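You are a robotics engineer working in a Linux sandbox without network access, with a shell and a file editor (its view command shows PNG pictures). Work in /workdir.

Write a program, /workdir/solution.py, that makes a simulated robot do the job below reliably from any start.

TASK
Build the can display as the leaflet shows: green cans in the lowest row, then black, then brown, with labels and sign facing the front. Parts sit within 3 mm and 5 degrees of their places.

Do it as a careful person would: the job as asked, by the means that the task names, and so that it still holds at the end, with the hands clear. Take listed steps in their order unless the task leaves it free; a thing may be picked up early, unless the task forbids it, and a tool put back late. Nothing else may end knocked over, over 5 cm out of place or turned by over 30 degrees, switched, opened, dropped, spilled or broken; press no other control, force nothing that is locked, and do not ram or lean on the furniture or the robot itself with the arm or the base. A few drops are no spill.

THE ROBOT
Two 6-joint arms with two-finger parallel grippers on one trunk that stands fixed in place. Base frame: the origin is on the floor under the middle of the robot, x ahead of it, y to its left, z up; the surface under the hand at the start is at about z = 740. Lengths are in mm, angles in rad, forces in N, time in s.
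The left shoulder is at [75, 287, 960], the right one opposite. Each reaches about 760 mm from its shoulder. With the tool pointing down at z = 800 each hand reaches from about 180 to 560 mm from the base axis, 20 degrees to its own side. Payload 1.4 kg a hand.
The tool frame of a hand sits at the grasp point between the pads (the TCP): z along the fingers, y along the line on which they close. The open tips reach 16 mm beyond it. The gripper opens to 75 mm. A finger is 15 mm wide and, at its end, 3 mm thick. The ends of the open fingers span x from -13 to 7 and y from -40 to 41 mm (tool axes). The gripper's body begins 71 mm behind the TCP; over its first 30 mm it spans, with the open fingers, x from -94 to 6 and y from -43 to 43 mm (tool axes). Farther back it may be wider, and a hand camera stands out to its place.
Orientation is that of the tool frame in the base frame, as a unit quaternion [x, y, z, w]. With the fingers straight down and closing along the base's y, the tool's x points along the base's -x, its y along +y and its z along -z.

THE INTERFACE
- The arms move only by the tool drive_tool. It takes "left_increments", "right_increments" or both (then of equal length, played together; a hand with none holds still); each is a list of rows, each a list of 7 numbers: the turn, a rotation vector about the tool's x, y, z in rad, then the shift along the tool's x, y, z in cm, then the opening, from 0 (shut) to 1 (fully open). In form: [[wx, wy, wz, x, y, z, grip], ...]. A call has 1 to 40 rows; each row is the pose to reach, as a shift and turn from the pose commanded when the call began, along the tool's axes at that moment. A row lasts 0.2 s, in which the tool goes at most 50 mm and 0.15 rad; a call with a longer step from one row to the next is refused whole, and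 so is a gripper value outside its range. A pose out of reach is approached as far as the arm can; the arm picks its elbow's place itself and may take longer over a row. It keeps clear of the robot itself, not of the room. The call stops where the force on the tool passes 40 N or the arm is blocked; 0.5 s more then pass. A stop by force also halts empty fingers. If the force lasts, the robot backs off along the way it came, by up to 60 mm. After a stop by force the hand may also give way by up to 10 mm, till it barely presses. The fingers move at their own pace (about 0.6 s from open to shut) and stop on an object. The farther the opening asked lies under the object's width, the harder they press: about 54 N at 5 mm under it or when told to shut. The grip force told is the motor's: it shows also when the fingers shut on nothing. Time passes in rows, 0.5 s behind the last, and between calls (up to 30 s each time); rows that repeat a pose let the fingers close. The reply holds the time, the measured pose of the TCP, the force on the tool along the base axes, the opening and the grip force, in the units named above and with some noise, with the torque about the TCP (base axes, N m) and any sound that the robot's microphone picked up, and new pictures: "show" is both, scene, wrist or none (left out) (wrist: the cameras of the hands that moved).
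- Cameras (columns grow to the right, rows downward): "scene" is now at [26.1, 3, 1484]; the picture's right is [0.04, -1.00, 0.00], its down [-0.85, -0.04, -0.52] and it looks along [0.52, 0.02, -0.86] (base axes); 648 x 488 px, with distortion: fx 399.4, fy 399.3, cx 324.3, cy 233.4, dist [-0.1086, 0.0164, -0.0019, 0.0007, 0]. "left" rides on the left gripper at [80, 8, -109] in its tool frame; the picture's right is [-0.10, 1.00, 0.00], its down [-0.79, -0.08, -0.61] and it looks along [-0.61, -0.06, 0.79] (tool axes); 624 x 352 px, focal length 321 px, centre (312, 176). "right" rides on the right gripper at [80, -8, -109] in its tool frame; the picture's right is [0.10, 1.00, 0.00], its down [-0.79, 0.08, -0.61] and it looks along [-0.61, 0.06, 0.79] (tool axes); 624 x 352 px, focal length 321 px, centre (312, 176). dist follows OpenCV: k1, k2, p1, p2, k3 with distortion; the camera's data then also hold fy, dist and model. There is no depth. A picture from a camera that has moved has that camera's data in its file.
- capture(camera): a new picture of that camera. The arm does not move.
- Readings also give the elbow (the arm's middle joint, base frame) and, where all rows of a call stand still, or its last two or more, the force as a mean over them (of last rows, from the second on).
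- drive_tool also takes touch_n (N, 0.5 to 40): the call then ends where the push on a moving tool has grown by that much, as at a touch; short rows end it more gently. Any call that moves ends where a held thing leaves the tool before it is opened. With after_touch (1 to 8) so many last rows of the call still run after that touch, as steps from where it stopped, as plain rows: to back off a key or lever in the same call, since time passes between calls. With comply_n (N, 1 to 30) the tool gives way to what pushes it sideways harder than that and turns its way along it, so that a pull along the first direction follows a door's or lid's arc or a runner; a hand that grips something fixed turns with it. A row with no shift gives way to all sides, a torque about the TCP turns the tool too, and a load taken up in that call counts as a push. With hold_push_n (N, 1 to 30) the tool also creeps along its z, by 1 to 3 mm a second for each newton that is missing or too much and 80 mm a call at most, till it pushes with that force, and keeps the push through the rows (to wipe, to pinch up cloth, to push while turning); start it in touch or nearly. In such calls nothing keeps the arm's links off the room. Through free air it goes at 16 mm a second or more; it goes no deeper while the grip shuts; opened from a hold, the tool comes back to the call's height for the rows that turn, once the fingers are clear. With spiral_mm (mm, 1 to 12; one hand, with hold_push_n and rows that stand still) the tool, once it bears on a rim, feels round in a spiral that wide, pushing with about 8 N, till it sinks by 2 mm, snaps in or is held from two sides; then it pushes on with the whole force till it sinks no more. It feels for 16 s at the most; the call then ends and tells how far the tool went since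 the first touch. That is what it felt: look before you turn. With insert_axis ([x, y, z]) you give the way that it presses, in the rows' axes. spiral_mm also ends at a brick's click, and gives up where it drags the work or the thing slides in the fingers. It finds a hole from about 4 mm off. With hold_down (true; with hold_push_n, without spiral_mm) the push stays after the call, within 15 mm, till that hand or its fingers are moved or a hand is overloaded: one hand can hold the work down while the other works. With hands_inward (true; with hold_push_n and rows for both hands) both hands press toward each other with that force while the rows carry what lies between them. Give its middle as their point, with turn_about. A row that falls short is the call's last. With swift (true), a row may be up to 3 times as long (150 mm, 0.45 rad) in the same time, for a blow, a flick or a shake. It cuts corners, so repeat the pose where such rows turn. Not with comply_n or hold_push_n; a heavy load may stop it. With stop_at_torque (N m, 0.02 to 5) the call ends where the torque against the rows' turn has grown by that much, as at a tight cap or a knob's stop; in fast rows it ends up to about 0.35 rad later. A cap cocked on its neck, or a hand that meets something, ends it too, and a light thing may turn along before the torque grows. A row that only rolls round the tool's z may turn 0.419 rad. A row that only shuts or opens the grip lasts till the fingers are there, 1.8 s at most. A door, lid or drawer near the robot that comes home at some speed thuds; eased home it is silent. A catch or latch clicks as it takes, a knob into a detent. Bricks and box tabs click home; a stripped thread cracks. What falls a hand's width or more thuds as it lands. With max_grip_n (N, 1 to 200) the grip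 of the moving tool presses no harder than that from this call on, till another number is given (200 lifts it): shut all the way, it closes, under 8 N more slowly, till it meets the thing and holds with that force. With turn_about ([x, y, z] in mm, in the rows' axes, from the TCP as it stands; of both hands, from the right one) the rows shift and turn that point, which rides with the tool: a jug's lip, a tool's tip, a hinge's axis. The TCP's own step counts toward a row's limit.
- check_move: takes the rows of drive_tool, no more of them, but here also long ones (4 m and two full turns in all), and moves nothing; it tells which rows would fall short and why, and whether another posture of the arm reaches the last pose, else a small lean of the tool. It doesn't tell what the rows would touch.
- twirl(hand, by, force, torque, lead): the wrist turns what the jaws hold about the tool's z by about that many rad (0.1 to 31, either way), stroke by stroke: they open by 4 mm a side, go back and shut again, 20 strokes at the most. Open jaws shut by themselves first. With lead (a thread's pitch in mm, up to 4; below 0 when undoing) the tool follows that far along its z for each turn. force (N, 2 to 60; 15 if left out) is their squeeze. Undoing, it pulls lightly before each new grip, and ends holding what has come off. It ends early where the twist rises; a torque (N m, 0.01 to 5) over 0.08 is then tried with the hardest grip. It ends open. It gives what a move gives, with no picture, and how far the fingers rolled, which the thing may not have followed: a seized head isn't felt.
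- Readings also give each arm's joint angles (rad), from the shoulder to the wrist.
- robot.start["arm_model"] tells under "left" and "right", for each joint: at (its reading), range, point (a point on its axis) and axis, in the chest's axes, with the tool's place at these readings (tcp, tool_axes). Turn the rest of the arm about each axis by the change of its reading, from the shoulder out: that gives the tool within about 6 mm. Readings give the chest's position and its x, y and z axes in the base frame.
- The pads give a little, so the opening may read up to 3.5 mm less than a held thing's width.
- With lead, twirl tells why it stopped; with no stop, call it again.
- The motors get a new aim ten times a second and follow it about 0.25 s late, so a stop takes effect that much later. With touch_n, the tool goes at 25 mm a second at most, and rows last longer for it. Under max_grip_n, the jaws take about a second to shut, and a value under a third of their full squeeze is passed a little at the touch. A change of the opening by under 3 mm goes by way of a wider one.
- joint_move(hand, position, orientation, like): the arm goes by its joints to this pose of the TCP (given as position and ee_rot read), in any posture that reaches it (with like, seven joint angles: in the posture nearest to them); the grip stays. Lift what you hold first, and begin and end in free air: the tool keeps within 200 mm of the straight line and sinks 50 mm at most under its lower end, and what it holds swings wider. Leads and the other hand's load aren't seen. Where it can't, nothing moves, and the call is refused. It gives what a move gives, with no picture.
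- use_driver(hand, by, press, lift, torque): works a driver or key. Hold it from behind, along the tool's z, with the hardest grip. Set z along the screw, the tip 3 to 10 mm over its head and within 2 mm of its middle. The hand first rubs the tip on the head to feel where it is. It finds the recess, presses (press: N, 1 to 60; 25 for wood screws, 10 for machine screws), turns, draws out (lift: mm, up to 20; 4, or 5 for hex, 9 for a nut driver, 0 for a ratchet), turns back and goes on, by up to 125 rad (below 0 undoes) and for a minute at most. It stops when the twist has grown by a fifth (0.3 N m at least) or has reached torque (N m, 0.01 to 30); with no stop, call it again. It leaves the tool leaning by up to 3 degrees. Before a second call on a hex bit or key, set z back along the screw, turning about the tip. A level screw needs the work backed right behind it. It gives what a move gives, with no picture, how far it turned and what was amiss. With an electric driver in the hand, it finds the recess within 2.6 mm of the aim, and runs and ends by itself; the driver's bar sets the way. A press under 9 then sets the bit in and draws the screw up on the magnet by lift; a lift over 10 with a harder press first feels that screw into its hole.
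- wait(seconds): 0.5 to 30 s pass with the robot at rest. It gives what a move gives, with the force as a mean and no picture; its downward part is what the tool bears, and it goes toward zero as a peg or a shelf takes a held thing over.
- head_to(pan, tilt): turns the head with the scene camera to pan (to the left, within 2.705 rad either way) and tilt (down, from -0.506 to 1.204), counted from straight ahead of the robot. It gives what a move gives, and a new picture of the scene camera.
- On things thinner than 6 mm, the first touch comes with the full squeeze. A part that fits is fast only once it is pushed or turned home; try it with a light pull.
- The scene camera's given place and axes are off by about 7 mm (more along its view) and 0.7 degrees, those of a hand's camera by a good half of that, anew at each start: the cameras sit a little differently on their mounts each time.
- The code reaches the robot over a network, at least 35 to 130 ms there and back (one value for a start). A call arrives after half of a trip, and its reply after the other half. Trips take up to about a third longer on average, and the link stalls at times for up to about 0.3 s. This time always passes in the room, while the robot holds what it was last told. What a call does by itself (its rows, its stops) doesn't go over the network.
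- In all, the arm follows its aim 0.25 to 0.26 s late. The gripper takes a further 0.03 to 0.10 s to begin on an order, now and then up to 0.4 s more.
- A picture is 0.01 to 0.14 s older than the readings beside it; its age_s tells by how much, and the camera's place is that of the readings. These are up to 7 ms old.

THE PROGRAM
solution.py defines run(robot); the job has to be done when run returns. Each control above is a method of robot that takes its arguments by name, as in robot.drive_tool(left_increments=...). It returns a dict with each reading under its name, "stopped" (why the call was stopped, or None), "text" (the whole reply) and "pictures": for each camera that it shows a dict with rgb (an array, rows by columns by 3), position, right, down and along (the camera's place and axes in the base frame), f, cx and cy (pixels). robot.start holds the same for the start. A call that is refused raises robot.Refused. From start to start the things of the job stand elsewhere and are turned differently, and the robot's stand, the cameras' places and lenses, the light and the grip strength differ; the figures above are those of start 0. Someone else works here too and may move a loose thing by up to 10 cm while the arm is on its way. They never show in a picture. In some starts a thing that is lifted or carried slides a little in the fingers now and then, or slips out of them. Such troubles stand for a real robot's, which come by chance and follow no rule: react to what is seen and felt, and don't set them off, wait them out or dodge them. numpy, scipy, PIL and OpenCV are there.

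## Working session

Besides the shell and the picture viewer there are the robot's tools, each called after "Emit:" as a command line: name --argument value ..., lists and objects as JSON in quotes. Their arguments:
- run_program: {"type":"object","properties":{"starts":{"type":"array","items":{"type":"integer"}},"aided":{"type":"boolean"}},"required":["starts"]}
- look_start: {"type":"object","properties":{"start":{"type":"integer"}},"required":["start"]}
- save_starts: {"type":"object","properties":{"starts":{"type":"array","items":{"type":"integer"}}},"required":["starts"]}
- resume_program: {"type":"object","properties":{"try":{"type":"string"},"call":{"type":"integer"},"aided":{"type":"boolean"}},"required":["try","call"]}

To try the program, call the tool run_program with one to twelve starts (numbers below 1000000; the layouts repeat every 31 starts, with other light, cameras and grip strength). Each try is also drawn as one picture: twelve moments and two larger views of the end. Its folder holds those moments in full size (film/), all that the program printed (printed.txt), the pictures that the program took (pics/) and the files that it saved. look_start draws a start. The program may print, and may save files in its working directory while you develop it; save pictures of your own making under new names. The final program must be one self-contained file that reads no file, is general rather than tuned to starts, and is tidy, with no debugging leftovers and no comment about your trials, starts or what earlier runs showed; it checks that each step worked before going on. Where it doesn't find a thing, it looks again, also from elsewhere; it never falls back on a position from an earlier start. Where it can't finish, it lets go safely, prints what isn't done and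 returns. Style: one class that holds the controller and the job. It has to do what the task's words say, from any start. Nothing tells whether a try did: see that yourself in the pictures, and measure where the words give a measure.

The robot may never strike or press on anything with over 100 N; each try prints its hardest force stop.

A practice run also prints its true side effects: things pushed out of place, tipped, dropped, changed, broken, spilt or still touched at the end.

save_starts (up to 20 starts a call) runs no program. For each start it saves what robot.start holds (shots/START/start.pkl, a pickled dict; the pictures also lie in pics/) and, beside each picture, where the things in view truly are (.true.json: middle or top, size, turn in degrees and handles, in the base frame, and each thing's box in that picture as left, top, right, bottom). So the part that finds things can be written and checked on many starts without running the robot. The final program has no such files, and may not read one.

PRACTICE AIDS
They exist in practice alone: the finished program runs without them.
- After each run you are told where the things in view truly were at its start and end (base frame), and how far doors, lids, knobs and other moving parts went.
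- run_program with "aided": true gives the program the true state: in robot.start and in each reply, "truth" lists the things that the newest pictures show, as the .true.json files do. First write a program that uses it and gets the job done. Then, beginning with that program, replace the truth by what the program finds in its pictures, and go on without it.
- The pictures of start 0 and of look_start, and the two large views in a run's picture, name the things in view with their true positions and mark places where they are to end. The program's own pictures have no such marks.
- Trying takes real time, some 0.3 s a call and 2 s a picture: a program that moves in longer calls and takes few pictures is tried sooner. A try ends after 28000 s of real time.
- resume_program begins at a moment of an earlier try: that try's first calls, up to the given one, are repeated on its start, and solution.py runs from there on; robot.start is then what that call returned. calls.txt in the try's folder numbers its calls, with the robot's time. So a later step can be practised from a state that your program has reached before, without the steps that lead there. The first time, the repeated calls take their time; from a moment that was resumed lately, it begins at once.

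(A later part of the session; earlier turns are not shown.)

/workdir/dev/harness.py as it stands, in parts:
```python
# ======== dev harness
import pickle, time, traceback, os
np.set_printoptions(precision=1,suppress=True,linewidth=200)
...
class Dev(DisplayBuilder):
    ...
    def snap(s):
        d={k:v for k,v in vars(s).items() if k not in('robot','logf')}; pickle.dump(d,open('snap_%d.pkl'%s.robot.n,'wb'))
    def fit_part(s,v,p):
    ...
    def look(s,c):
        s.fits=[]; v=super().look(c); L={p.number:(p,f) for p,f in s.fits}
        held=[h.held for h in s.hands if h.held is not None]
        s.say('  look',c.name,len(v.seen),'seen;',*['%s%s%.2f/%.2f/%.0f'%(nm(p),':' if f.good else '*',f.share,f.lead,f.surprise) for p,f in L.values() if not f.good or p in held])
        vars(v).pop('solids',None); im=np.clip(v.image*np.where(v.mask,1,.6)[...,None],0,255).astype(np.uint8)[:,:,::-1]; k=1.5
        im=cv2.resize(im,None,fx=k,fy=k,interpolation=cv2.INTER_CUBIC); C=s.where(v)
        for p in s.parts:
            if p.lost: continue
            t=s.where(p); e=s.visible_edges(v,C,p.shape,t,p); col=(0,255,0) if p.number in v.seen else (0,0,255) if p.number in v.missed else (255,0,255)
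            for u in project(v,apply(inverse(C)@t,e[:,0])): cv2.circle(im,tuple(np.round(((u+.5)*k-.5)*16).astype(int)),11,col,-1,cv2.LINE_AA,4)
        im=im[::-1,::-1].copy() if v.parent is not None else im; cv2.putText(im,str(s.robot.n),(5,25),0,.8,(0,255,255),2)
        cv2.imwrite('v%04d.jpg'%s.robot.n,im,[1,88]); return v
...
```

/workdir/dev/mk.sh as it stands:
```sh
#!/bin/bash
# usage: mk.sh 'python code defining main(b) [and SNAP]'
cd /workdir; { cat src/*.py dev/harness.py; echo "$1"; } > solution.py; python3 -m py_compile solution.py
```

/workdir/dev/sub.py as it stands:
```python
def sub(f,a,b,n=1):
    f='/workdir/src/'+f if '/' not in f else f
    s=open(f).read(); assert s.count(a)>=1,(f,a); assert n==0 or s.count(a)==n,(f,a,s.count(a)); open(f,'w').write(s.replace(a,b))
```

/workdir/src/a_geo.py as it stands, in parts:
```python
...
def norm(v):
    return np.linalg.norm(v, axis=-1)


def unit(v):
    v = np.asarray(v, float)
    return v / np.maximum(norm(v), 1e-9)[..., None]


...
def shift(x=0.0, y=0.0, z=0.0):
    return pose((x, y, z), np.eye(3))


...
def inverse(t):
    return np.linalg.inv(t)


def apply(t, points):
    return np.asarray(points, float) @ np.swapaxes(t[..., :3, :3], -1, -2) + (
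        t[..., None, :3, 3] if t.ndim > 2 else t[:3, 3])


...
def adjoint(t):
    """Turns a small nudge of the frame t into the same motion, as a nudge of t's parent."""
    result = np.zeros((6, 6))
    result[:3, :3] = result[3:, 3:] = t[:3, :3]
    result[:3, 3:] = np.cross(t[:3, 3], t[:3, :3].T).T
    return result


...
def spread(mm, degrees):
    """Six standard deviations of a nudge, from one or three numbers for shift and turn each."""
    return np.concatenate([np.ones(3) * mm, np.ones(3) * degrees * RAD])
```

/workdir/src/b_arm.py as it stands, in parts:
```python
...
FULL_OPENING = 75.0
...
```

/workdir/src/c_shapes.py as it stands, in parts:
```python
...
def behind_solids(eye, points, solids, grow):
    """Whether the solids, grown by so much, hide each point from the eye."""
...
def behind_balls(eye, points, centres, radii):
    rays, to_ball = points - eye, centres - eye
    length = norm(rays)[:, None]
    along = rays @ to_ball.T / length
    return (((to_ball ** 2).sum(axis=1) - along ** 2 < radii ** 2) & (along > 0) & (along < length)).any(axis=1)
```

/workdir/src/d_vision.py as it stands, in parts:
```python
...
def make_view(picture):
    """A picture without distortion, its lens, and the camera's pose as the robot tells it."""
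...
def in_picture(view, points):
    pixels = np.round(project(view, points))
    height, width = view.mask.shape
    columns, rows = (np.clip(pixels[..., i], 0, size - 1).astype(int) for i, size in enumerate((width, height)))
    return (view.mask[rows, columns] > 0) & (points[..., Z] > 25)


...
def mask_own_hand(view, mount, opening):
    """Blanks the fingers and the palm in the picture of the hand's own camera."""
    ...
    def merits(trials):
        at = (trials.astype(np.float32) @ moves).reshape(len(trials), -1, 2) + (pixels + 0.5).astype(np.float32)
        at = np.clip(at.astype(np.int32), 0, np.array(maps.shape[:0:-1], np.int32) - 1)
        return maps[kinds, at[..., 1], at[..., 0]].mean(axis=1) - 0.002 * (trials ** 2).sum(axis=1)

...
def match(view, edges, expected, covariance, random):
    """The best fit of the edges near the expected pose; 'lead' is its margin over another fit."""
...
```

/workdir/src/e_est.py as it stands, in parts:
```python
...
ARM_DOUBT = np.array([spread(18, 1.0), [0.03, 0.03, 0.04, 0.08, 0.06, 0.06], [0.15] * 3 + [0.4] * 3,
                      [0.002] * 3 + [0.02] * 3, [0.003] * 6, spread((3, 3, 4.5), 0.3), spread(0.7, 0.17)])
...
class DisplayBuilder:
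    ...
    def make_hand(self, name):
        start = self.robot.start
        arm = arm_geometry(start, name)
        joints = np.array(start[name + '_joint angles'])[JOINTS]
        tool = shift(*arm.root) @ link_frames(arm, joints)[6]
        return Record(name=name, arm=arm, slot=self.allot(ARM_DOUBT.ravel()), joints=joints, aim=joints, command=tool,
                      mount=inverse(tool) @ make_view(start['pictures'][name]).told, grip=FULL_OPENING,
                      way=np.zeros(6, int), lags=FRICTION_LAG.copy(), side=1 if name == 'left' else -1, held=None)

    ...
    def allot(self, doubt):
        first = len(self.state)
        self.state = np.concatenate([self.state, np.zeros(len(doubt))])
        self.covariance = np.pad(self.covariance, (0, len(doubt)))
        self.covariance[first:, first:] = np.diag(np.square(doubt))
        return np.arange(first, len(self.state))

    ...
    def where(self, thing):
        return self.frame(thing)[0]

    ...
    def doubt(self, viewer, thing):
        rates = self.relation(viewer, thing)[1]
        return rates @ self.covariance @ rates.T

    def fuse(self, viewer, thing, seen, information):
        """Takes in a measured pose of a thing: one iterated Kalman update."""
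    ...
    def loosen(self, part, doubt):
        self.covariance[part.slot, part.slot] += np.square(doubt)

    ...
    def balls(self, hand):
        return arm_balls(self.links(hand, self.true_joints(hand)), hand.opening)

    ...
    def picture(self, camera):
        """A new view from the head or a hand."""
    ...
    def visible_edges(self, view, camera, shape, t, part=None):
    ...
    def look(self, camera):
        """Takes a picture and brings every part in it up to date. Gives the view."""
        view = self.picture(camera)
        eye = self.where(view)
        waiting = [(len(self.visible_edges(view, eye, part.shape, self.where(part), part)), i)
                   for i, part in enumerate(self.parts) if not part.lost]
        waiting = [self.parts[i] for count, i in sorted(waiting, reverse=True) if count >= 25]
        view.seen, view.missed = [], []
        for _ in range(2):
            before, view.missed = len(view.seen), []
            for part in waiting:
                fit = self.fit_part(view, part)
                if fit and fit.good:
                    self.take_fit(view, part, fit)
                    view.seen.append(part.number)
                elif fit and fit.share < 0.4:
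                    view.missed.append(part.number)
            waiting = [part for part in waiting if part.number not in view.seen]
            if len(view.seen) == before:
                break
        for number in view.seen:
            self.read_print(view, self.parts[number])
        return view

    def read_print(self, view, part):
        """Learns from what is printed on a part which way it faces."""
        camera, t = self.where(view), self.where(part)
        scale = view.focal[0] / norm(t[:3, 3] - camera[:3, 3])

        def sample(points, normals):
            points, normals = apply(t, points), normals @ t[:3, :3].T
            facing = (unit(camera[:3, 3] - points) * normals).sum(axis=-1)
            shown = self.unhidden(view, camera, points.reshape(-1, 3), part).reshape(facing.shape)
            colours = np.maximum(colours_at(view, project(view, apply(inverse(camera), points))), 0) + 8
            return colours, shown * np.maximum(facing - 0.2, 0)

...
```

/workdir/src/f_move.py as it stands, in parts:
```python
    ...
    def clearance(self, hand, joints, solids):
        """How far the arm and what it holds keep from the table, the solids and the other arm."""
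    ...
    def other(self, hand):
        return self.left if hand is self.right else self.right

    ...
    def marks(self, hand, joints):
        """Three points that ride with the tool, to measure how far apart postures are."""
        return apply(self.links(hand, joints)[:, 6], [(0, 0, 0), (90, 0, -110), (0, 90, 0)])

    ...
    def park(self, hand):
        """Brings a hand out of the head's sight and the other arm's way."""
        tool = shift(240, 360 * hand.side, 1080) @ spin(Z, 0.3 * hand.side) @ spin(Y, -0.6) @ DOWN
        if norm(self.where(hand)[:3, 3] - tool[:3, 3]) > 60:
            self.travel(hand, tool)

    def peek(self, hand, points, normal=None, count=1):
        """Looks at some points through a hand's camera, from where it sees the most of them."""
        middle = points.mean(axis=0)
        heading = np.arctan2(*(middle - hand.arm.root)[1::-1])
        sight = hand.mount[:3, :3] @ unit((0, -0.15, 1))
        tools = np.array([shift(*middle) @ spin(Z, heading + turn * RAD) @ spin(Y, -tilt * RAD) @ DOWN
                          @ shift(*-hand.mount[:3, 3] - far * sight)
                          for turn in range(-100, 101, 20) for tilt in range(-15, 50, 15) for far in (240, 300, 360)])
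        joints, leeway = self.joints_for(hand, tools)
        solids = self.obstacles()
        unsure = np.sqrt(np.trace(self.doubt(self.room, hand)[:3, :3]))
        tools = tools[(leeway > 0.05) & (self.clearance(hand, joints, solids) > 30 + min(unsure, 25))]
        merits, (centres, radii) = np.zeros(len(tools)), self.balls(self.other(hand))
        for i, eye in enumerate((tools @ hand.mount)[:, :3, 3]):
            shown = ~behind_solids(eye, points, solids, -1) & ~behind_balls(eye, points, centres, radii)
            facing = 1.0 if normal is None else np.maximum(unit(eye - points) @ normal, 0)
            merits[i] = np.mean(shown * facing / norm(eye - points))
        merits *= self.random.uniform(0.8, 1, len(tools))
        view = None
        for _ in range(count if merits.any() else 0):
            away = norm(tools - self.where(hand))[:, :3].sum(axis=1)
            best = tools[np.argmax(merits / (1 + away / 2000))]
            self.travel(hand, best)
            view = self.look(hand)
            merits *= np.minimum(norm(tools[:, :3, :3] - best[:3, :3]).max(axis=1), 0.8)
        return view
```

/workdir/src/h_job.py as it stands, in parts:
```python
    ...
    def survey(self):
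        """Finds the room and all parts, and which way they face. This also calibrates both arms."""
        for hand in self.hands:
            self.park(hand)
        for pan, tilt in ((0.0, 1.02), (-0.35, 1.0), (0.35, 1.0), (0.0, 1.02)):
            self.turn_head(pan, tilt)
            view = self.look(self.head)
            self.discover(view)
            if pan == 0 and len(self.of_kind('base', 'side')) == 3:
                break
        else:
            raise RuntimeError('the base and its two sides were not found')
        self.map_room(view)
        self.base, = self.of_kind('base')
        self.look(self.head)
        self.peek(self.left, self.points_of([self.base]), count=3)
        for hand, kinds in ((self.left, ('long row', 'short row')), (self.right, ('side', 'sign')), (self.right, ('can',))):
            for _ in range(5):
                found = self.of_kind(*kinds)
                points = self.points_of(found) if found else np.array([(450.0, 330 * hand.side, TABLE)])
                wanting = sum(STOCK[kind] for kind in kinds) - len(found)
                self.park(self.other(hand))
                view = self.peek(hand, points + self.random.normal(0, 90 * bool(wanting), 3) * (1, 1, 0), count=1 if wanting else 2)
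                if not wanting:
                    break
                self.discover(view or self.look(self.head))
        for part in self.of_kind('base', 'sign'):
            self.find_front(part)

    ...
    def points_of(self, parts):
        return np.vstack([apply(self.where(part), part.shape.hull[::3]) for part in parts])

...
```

View /workdir/dev/a.png

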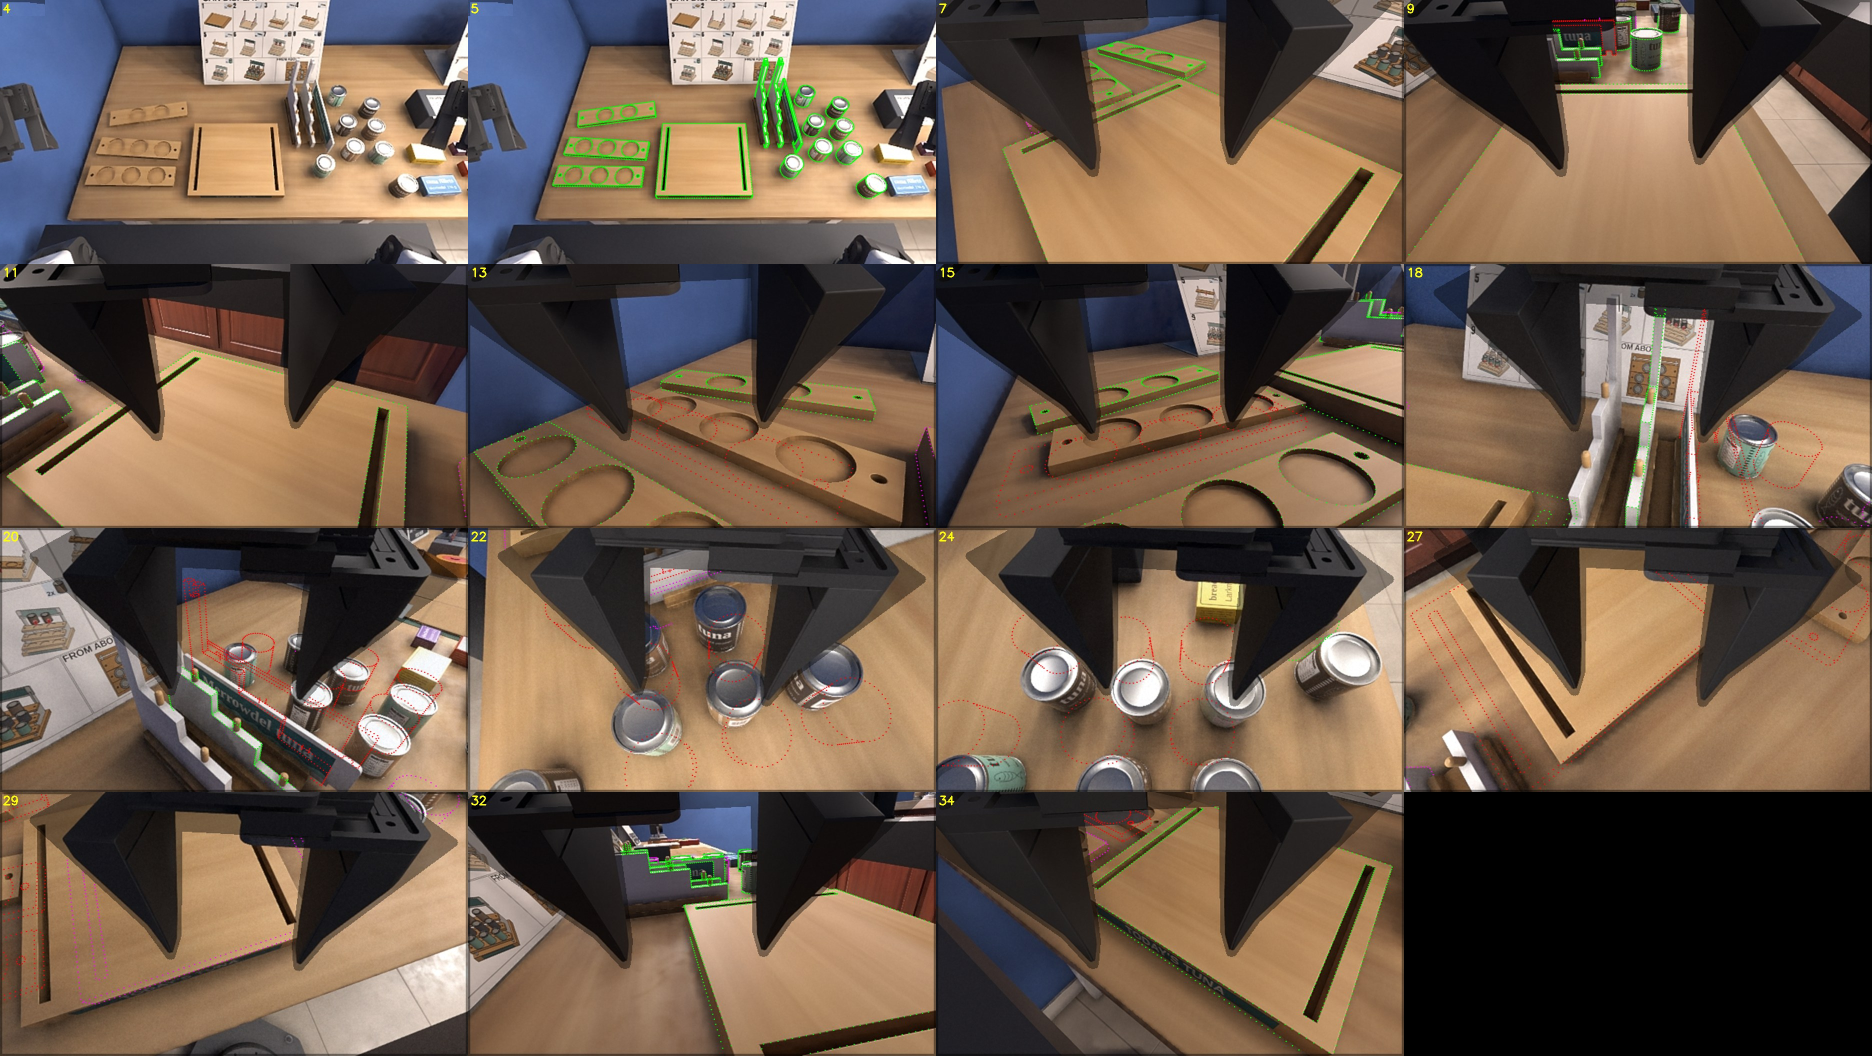

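```bash
cd /workdir && df -h . | tail -1; rm -f dev/ba_*.pkl dev/fv.pkl dev/m?.png; rm -rf dev/im; python3 - <<'E'
exec(open('/workdir/dev/sub.py').read())
sub('e_est.py','''        view = self.picture(camera)
        eye = self.where(view)
        waiting =''','''        view = self.picture(camera)
        self.match_all(view)
        self.match_each(view)
        if len(view.missed) > max(len(view.seen), 1):
            self.loosen(camera, spread(3, 0.3) if camera is self.head else ARM_DOUBT.ravel() * 0.6)
            self.match_all(view)
            self.match_each(view)
        for number in view.seen:
            self.read_print(view, self.parts[number])
        return view

    def match_all(self, view):
        """Where the camera's pose is in doubt, finds it from all standing parts at once."""
        parts = [part for part in self.parts if not part.lost and part.parent in (None, self.base)]
        if not parts or np.trace(self.doubt(view, parts[0])[:3, :3]) < 25:
            return
        camera, anchor = self.where(view), self.where(parts[0])
        edges = []
        for part in parts:
            t = self.where(part)
            own, t = self.visible_edges(view, camera, part.shape, t, part), inverse(anchor) @ t
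            edges.append(own @ t[:3, :3].T + np.outer(np.eye(5)[0], t[:3, 3]))
        edges = np.vstack(edges)
        if len(edges) > 60:
            fit = match(view, edges, inverse(camera) @ anchor, self.doubt(view, parts[0]), self.random)
            if fit.share > 0.2 and fit.lead > 0.03:
                middle = shift(*edges[:, 0].mean(axis=0))
                rough = adjoint(middle) * spread(3, 0.8)
                self.fuse(view, parts[0], fit.seen, fit.information @ inverse(np.eye(6) + rough @ rough.T @ fit.information))

    def match_each(self, view):
        eye = self.where(view)
        waiting =''')
sub('e_est.py','''            if len(view.seen) == before:
                break
        for number in view.seen:
            self.read_print(view, self.parts[number])
        return view
''','''            if len(view.seen) == before:
                break
''')
sub('e_est.py',"part.parent in (None, self.base)]","(part.parent is None or part.place)]")
sub('e_est.py',"""        return Record(name=name, arm=arm, slot=self.allot(ARM_DOUBT.ravel()), joints=joints, aim=joints, command=tool,
                      mount=inverse(tool) @ make_view(start['pictures'][name]).told, grip=FULL_OPENING,""","""        view = make_view(start['pictures'][name])
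        mask_own_hand(view, inverse(tool) @ view.told, FULL_OPENING)
        return Record(name=name, arm=arm, slot=self.allot(ARM_DOUBT.ravel()), joints=joints, aim=joints, command=tool,
                      mount=inverse(tool) @ view.told, field=Record(mask=view.mask, focal=view.focal, centre=view.centre),
                      grip=FULL_OPENING,""")
sub('f_move.py',"unit((0, -0.15, 1))","unit((0, -0.2, 1))")
sub('f_move.py',"for turn in range(-100, 101, 20) for tilt in range(-15, 50, 15) for far in (240, 300, 360)])","for turn in range(-100, 101, 20) for tilt in range(-30, 50, 15) for far in (260, 330, 400)])")
sub('f_move.py',"""        tools = tools[(leeway > 0.05) & (self.clearance(hand, joints, solids) > 30 + min(unsure, 25))]
        merits, (centres, radii) = np.zeros(len(tools)), self.balls(self.other(hand))
        for i, eye in enumerate((tools @ hand.mount)[:, :3, 3]):
            shown = ~behind_solids(eye, points, solids, -1) & ~behind_balls(eye, points, centres, radii)
            facing = 1.0 if normal is None else np.maximum(unit(eye - points) @ normal, 0)
            merits[i] = np.mean(shown * facing / norm(eye - points))
        merits *= self.random.uniform(0.8, 1, len(tools))
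""","""        usable = (leeway > 0.05) & (self.clearance(hand, joints, solids) > 30 + min(unsure, 25))
        tools, joints = tools[usable], joints[usable]
        merits, (centres, radii) = np.zeros(len(tools)), self.balls(self.other(hand))
        for i, camera in enumerate(tools @ hand.mount):
            eye = camera[:3, 3]
            shown = in_picture(hand.field, apply(inverse(camera), points))
            shown &= ~behind_solids(eye, points, solids, -1) & ~behind_balls(eye, points, centres, radii)
            facing = 1.0 if normal is None else np.maximum(unit(eye - points) @ normal - 0.2, 0)
            merits[i] = np.mean(shown * facing / np.sqrt(norm(eye - points)))
        merits *= self.random.uniform(0.85, 1, len(tools)) / (1 + 0.15 * joints[:, 5] ** 2)
""")
sub('f_move.py',"""            away = norm(tools - self.where(hand))[:, :3].sum(axis=1)
            best = tools[np.argmax(merits / (1 + away / 2000))]""","""            away = norm(self.marks(hand, joints) - self.marks(hand, hand.joints[None])).max(axis=1)
            best = tools[np.argmax(merits / (1 + away / 1500))]""")
sub('f_move.py',"max(axis=1), 0.8)","max(axis=1), 0.5)")
sub('h_job.py',"self.peek(self.left, self.points_of([self.base]), count=3)","for hand in self.hands[::-1]:\n            self.park(self.other(hand))\n            self.peek(hand, self.points_of([self.base]), count=2)")
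sub('h_job.py',"""        for hand in self.hands[::-1]:
            self.park(self.other(hand))
            self.peek(hand, self.points_of([self.base]), count=2)
        for hand, kinds in ((self.left, ('long row', 'short row')), (self.right, ('side', 'sign')), (self.right, ('can',))):
""","""        for hand, kinds in ((self.right, ('base',)), (self.right, ('side', 'sign')), (self.right, ('can',)),
                            (self.left, ('long row', 'short row')), (self.left, ('base',))):
""")
sub('/workdir/dev/harness.py',"""        s.fits=[]; v=super().look(c);""","""        s.fits=[]; d=pickle.dumps({k:v for k,v in vars(s).items() if k not in('robot','logf','fits')}); v=super().look(c)
        p=dict(s.robot.last['pictures'][c.name]); p['rgb']=cv2.imencode('.png',p['rgb'])[1]; pickle.dump((zlib.compress(d,1),c.name,p,s.robot.truth),open('look_%d.pkl'%s.robot.n,'wb'))
       """)
sub('/workdir/dev/harness.py',"import pickle,","import zlib, pickle,")
sub('/workdir/dev/harness.py',"if k not in('robot','logf')}","if k not in('robot','logf','fits')}")
E
dev/mk.sh "
def main(b):
    b.survey()
"
```

```text
/dev/vda        252G  2.8G   79G   4% /
```

Emit:
run_program --starts '[10,11,13,14]' --aided true

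```text
start 10: the program ran to its end; ended at 52 s after 26 calls; force stops 0; side effects: none; picture: runs/013_start10/film.png
truly, at the start (base frame, mm): display base middle [479.0, 31.0, 752.0], turned 174.0 degrees; stepped side middle [374.0, -135.0, 835.0], turned 2.0 degrees; stepped side middle [376.0, -180.0, 835.0], turned 2.0 degrees; three-well shelf middle [266.0, 318.0, 746.0], turned -88.0 degrees; slim sweet corn tuna can middle [291.0, -298.0, 768.0], turned -124.0 degrees; slim sweet corn tuna can middle [388.0, -407.0, 768.0], turned -69.0 degrees; slim sweet corn tuna can middle [613.0, -294.0, 768.0], turned -79.0 degrees; three-well shelf middle [443.0, 333.0, 746.0], turned -69.0 degrees; slim hot pepper tuna can middle [281.0, -424.0, 768.0], turned -55.0 degrees; slim hot pepper tuna can middle [577.0, -208.0, 768.0], turned -53.0 degrees; slim hot pepper tuna can middle [589.0, -426.0, 768.0], turned -95.0 degrees; two-well shelf middle [597.0, 369.0, 746.0], turned -91.0 degrees; slim sweet pepper tuna can middle [433.0, -296.0, 768.0], turned -32.0 degrees; slim sweet pepper tuna can middle [517.0, -344.0, 768.0], turned -104.0 degrees; header sign middle [378.0, -225.0, 778.0], turned -178.0 degrees; tuna fillet tin middle [290.0, -530.0, 753.0], turned -87.0 degrees
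truly, at the end (base frame, mm): display base middle [479.0, 31.0, 752.0], turned 174.0 degrees; stepped side middle [374.0, -135.0, 835.0], turned 2.0 degrees; stepped side middle [376.0, -180.0, 835.0], turned 2.0 degrees; three-well shelf middle [266.0, 318.0, 746.0], turned -88.0 degrees; slim sweet corn tuna can middle [291.0, -298.0, 768.0], turned -124.0 degrees; slim sweet corn tuna can middle [388.0, -407.0, 768.0], turned -69.0 degrees; slim sweet corn tuna can middle [613.0, -294.0, 768.0], turned -79.0 degrees; three-well shelf middle [443.0, 333.0, 746.0], turned -69.0 degrees; slim hot pepper tuna can middle [281.0, -424.0, 768.0], turned -55.0 degrees; slim hot pepper tuna can middle [577.0, -208.0, 768.0], turned -53.0 degrees; slim hot pepper tuna can middle [589.0, -426.0, 768.0], turned -95.0 degrees; two-well shelf middle [597.0, 369.0, 746.0], turned -91.0 degrees; slim sweet pepper tuna can middle [433.0, -296.0, 768.0], turned -32.0 degrees; slim sweet pepper tuna can middle [517.0, -344.0, 768.0], turned -104.0 degrees; header sign middle [378.0, -225.0, 778.0], turned -178.0 degrees; panel rest middle [376.0, -180.0, 750.0], turned -88.0 degrees
calls 26 t 51.8 placed 0

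start 11: the program ran to its end; ended at 58 s after 28 calls; force stops 0; side effects: none; picture: runs/013_start11/film.png
truly, at the start (base frame, mm): display base middle [374.0, 39.0, 752.0], turned -91.0 degrees; stepped side middle [503.0, -145.0, 835.0], turned -1.0 degrees; stepped side middle [502.0, -190.0, 835.0], turned -1.0 degrees; three-well shelf middle [294.0, 338.0, 746.0], turned -81.0 degrees; slim sweet corn tuna can middle [321.0, -181.0, 768.0], turned -99.0 degrees; slim sweet corn tuna can middle [279.0, -313.0, 768.0], turned -86.0 degrees; slim sweet corn tuna can middle [554.0, -305.0, 768.0], turned -45.0 degrees; three-well shelf middle [454.0, 329.0, 746.0], turned -95.0 degrees; slim hot pepper tuna can middle [303.0, -417.0, 768.0], turned 29.0 degrees; slim hot pepper tuna can middle [471.0, -305.0, 768.0], turned -45.0 degrees; slim hot pepper tuna can middle [670.0, -296.0, 768.0], turned -118.0 degrees; two-well shelf middle [604.0, 328.0, 746.0], turned 78.0 degrees; slim sweet pepper tuna can middle [381.0, -316.0, 768.0], turned -39.0 degrees; slim sweet pepper tuna can middle [444.0, -416.0, 768.0], turned -116.0 degrees; header sign middle [501.0, -235.0, 778.0], turned 179.0 degrees; panel rest middle [502.0, -190.0, 750.0], turned -91.0 degrees
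truly, at the end (base frame, mm): display base middle [374.0, 39.0, 752.0], turned -91.0 degrees; stepped side middle [503.0, -145.0, 835.0], turned -1.0 degrees; stepped side middle [502.0, -190.0, 835.0], turned -1.0 degrees; three-well shelf middle [294.0, 338.0, 746.0], turned -81.0 degrees; slim sweet corn tuna can middle [321.0, -181.0, 768.0], turned -99.0 degrees; slim sweet corn tuna can middle [279.0, -313.0, 768.0], turned -86.0 degrees; slim sweet corn tuna can middle [554.0, -305.0, 768.0], turned -45.0 degrees; three-well shelf middle [454.0, 329.0, 746.0], turned -95.0 degrees; slim hot pepper tuna can middle [303.0, -417.0, 768.0], turned 29.0 degrees; slim hot pepper tuna can middle [471.0, -305.0, 768.0], turned -45.0 degrees; slim hot pepper tuna can middle [670.0, -296.0, 768.0], turned -118.0 degrees; two-well shelf middle [604.0, 328.0, 746.0], turned 78.0 degrees; slim sweet pepper tuna can middle [381.0, -316.0, 768.0], turned -39.0 degrees; slim sweet pepper tuna can middle [444.0, -416.0, 768.0], turned -116.0 degrees; header sign middle [501.0, -235.0, 778.0], turned 179.0 degrees; tuna fillet tin middle [290.0, -530.0, 753.0], turned -87.0 degrees
calls 28 t 57.9 placed 0

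start 13: the program ran to its end; ended at 86 s after 41 calls; force stops 0; side effects: none; picture: runs/013_start13/film.png
truly, at the start (base frame, mm): display base middle [412.0, -15.0, 752.0], turned 93.0 degrees; stepped side middle [437.0, -190.0, 835.0], turned 2.0 degrees; stepped side middle [438.0, -235.0, 835.0], turned 2.0 degrees; three-well shelf middle [291.0, 273.0, 746.0], turned -88.0 degrees; slim sweet corn tuna can middle [266.0, -351.0, 768.0], turned -128.0 degrees; slim sweet corn tuna can middle [388.0, -437.0, 768.0], turned -65.0 degrees; slim sweet corn tuna can middle [618.0, -291.0, 768.0], turned -24.0 degrees; three-well shelf middle [426.0, 291.0, 746.0], turned 98.0 degrees; slim hot pepper tuna can middle [266.0, -469.0, 768.0], turned -52.0 degrees; slim hot pepper tuna can middle [524.0, -353.0, 768.0], turned -65.0 degrees; slim hot pepper tuna can middle [669.0, -383.0, 768.0], turned -99.0 degrees; two-well shelf middle [524.0, 299.0, 746.0], turned -90.0 degrees; slim sweet pepper tuna can middle [410.0, -353.0, 768.0], turned -50.0 degrees; slim sweet pepper tuna can middle [496.0, -455.0, 768.0], turned -106.0 degrees; header sign middle [439.0, -280.0, 778.0], turned -178.0 degrees; panel rest middle [438.0, -235.0, 750.0], turned -88.0 degrees
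truly, at the end (base frame, mm): display base middle [412.0, -15.0, 752.0], turned 93.0 degrees; stepped side middle [437.0, -190.0, 835.0], turned 2.0 degrees; stepped side middle [438.0, -235.0, 835.0], turned 2.0 degrees; three-well shelf middle [291.0, 273.0, 746.0], turned -88.0 degrees; slim sweet corn tuna can middle [266.0, -351.0, 768.0], turned -128.0 degrees; slim sweet corn tuna can middle [388.0, -437.0, 768.0], turned -65.0 degrees; slim sweet corn tuna can middle [618.0, -291.0, 768.0], turned -24.0 degrees; three-well shelf middle [426.0, 291.0, 746.0], turned 98.0 degrees; slim hot pepper tuna can middle [266.0, -469.0, 768.0], turned -52.0 degrees; slim hot pepper tuna can middle [524.0, -353.0, 768.0], turned -65.0 degrees; slim hot pepper tuna can middle [669.0, -383.0, 768.0], turned -99.0 degrees; two-well shelf middle [524.0, 299.0, 746.0], turned -90.0 degrees; slim sweet pepper tuna can middle [410.0, -353.0, 768.0], turned -50.0 degrees; slim sweet pepper tuna can middle [496.0, -455.0, 768.0], turned -106.0 degrees; header sign middle [439.0, -280.0, 778.0], turned -178.0 degrees; panel rest middle [438.0, -235.0, 750.0], turned -88.0 degrees
calls 41 t 86.0 placed 0

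start 14: the program ran to its end; ended at 54 s after 26 calls; force stops 0; side effects: none; picture: runs/013_start14/film.png
truly, at the start (base frame, mm): display base middle [505.0, 90.0, 752.0], turned -97.0 degrees; stepped side middle [535.0, -90.0, 835.0], turned 0.0 degrees; stepped side middle [535.0, -135.0, 835.0], turned 0.0 degrees; three-well shelf middle [396.0, 399.0, 746.0], turned 112.0 degrees; slim sweet corn tuna can middle [405.0, -255.0, 768.0], turned -125.0 degrees; slim sweet corn tuna can middle [488.0, -337.0, 768.0], turned -65.0 degrees; slim sweet corn tuna can middle [733.0, -240.0, 768.0], turned -16.0 degrees; three-well shelf middle [541.0, 388.0, 746.0], turned -92.0 degrees; slim hot pepper tuna can middle [369.0, -369.0, 768.0], turned -62.0 degrees; slim hot pepper tuna can middle [571.0, -255.0, 768.0], turned -45.0 degrees; slim hot pepper tuna can middle [688.0, -347.0, 768.0], turned -150.0 degrees; two-well shelf middle [628.0, 390.0, 746.0], turned -89.0 degrees; slim sweet pepper tuna can middle [488.0, -250.0, 768.0], turned 93.0 degrees; slim sweet pepper tuna can middle [597.0, -343.0, 768.0], turned -125.0 degrees; header sign middle [535.0, -180.0, 778.0], turned -180.0 degrees; tuna fillet tin middle [390.0, -480.0, 753.0], turned -87.0 degrees
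truly, at the end (base frame, mm): display base middle [505.0, 90.0, 752.0], turned -97.0 degrees; stepped side middle [535.0, -90.0, 835.0], turned 0.0 degrees; stepped side middle [535.0, -135.0, 835.0], turned 0.0 degrees; three-well shelf middle [396.0, 399.0, 746.0], turned 112.0 degrees; slim sweet corn tuna can middle [405.0, -255.0, 768.0], turned -125.0 degrees; slim sweet corn tuna can middle [488.0, -337.0, 768.0], turned -65.0 degrees; slim sweet corn tuna can middle [733.0, -240.0, 768.0], turned -16.0 degrees; three-well shelf middle [541.0, 388.0, 746.0], turned -92.0 degrees; slim hot pepper tuna can middle [369.0, -369.0, 768.0], turned -62.0 degrees; slim hot pepper tuna can middle [571.0, -255.0, 768.0], turned -45.0 degrees; slim hot pepper tuna can middle [688.0, -347.0, 768.0], turned -150.0 degrees; two-well shelf middle [628.0, 390.0, 746.0], turned -89.0 degrees; slim sweet pepper tuna can middle [488.0, -250.0, 768.0], turned 93.0 degrees; slim sweet pepper tuna can middle [597.0, -343.0, 768.0], turned -125.0 degrees; header sign middle [535.0, -180.0, 778.0], turned -180.0 degrees; panel rest middle [535.0, -135.0, 750.0], turned -90.0 degrees
calls 26 t 54.1 placed 0
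```

```bash
cd /workdir && ls -la . src dev && wc -l src/*.py && ls runs | tail -20
```

```text
.:
total 140
drwxr-xr-x  9 agent agent   4096 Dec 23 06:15 .
drwxr-xr-x 22 root  root    4096 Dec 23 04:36 ..
drwxr-xr-x  2 agent agent   4096 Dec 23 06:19 __pycache__
drwxr-xr-x  2 agent agent   4096 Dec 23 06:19 dev
drwxr-xr-x  2 agent agent   4096 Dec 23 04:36 pics
drwxr-xr-x 33 agent agent   4096 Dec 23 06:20 runs
drwxr-xr-x 33 agent agent   4096 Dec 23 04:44 shots
-rw-r--r--  1 agent agent 105673 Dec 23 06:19 solution.py
drwxr-xr-x  2 agent agent   4096 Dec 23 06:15 src
drwxr-xr-x  3 agent agent   4096 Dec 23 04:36 start0

dev:
total 257292
drwxr-xr-x 2 agent agent      4096 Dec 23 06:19 .
drwxr-xr-x 9 agent agent      4096 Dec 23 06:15 ..
-rw-r--r-- 1 agent agent   2737482 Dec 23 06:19 a.png
-rw-r--r-- 1 agent agent       929 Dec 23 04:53 a1.py
-rw-r--r-- 1 agent agent       858 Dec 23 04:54 a2.py
-rw-r--r-- 1 agent agent       591 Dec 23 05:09 a3.py
-rw-r--r-- 1 agent agent       744 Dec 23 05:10 a4.py
-rw-r--r-- 1 agent agent       497 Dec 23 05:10 a5.py
-rw-r--r-- 1 agent agent      1999 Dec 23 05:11 a6.py
-rw-r--r-- 1 agent agent    148643 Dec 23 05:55 b.png
-rw-r--r-- 1 agent agent      4015 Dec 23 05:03 ba.py
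-rw-r--r-- 1 agent agent      2443 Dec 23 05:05 ba2.py
-rw-r--r-- 1 agent agent       344 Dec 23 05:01 dump.py
-rw-r--r-- 1 agent agent      1710 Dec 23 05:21 fing.py
-rw-r--r-- 1 agent agent      3357 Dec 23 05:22 fing2.py
-rw-r--r-- 1 agent agent      2889 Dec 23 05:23 fing3.py
-rw-r--r-- 1 agent agent      2010 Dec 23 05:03 geo.py
-rw-r--r-- 1 agent agent      1838 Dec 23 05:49 h.py
-rw-r--r-- 1 agent agent      5465 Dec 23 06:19 harness.py
-rw-r--r-- 1 agent agent  11390744 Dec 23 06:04 heads.pkl
-rw-r--r-- 1 agent agent      1449 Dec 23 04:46 kin.py
-rw-r--r-- 1 agent agent      1815 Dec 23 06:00 lab.py
-rw-r--r-- 1 agent agent       487 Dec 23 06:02 lab2.py
-rw-r--r-- 1 agent agent      1294 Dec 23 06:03 lab3.py
-rw-r--r-- 1 agent agent       926 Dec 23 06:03 lab4.py
-rw-r--r-- 1 agent agent      1121 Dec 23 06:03 lab5.py
-rw-r--r-- 1 agent agent 139266403 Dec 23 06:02 lab_007_start15.pkl
-rw-r--r-- 1 agent agent 109642372 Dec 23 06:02 lab_007_start46.pkl
-rw-r--r-- 1 agent agent     81177 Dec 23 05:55 layouts.pkl
-rw-r--r-- 1 agent agent      1832 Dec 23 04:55 lib0.py
-rw-r--r-- 1 agent agent      1523 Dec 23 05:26 maps.py
-rwxr-xr-x 1 agent agent       175 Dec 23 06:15 mk.sh
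-rw-r--r-- 1 agent agent       711 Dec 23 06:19 mo.py
-rw-r--r-- 1 agent agent       931 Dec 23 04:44 mont.py
-rw-r--r-- 1 agent agent      1406 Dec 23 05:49 r1.py
-rw-r--r-- 1 agent agent      1174 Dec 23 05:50 r2.py
-rw-r--r-- 1 agent agent      4328 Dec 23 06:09 rooms.pkl
-rw-r--r-- 1 agent agent      1023 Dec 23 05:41 s1.py
-rw-r--r-- 1 agent agent       709 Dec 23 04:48 show.py
-rw-r--r-- 1 agent agent       198 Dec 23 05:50 sub.py
-rw-r--r-- 1 agent agent       479 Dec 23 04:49 t1.py
-rw-r--r-- 1 agent agent      2232 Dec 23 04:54 t2.py
-rw-r--r-- 1 agent agent       407 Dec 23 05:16 t3.py
-rw-r--r-- 1 agent agent      1878 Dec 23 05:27 t4.py
-rw-r--r-- 1 agent agent       671 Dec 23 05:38 t5.py
-rw-r--r-- 1 agent agent       569 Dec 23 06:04 tab.py
-rw-r--r-- 1 agent agent       611 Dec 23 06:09 tab2.py
-rw-r--r-- 1 agent agent      7176 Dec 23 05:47 vis0.py

src:
total 132
drwxr-xr-x 2 agent agent  4096 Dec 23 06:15 .
drwxr-xr-x 9 agent agent  4096 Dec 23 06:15 ..
-rw-r--r-- 1 agent agent  3036 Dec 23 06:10 a_geo.py
-rw-r--r-- 1 agent agent  5839 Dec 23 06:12 b_arm.py
-rw-r--r-- 1 agent agent  9267 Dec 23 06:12 c_shapes.py
-rw-r--r-- 1 agent agent  4981 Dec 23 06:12 c_work.py
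-rw-r--r-- 1 agent agent 12618 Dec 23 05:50 d_vision.py
-rw-r--r-- 1 agent agent  4931 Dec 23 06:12 d_words.py
-rw-r--r-- 1 agent agent 19201 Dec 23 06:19 e_est.py
-rw-r--r-- 1 agent agent 11829 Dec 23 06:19 f_move.py
-rw-r--r-- 1 agent agent  9591 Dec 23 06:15 g_plan.py
-rw-r--r-- 1 agent agent 18833 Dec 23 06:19 h_job.py
-rw-r--r-- 1 agent agent    52 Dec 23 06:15 z_run.py
   108 src/a_geo.py
   111 src/b_arm.py
   197 src/c_shapes.py
    89 src/c_work.py
   231 src/d_vision.py
    88 src/d_words.py
   372 src/e_est.py
   215 src/f_move.py
   160 src/g_plan.py
   371 src/h_job.py
     4 src/z_run.py
  1946 total
011_start0
011_start12
011_start17
011_start19
011_start2
011_start21
011_start24
011_start28
011_start3
011_start5
011_start8
011_start9
012_start1
012_start4
012_start6
012_start7
013_start10
013_start11
013_start13
013_start14
```

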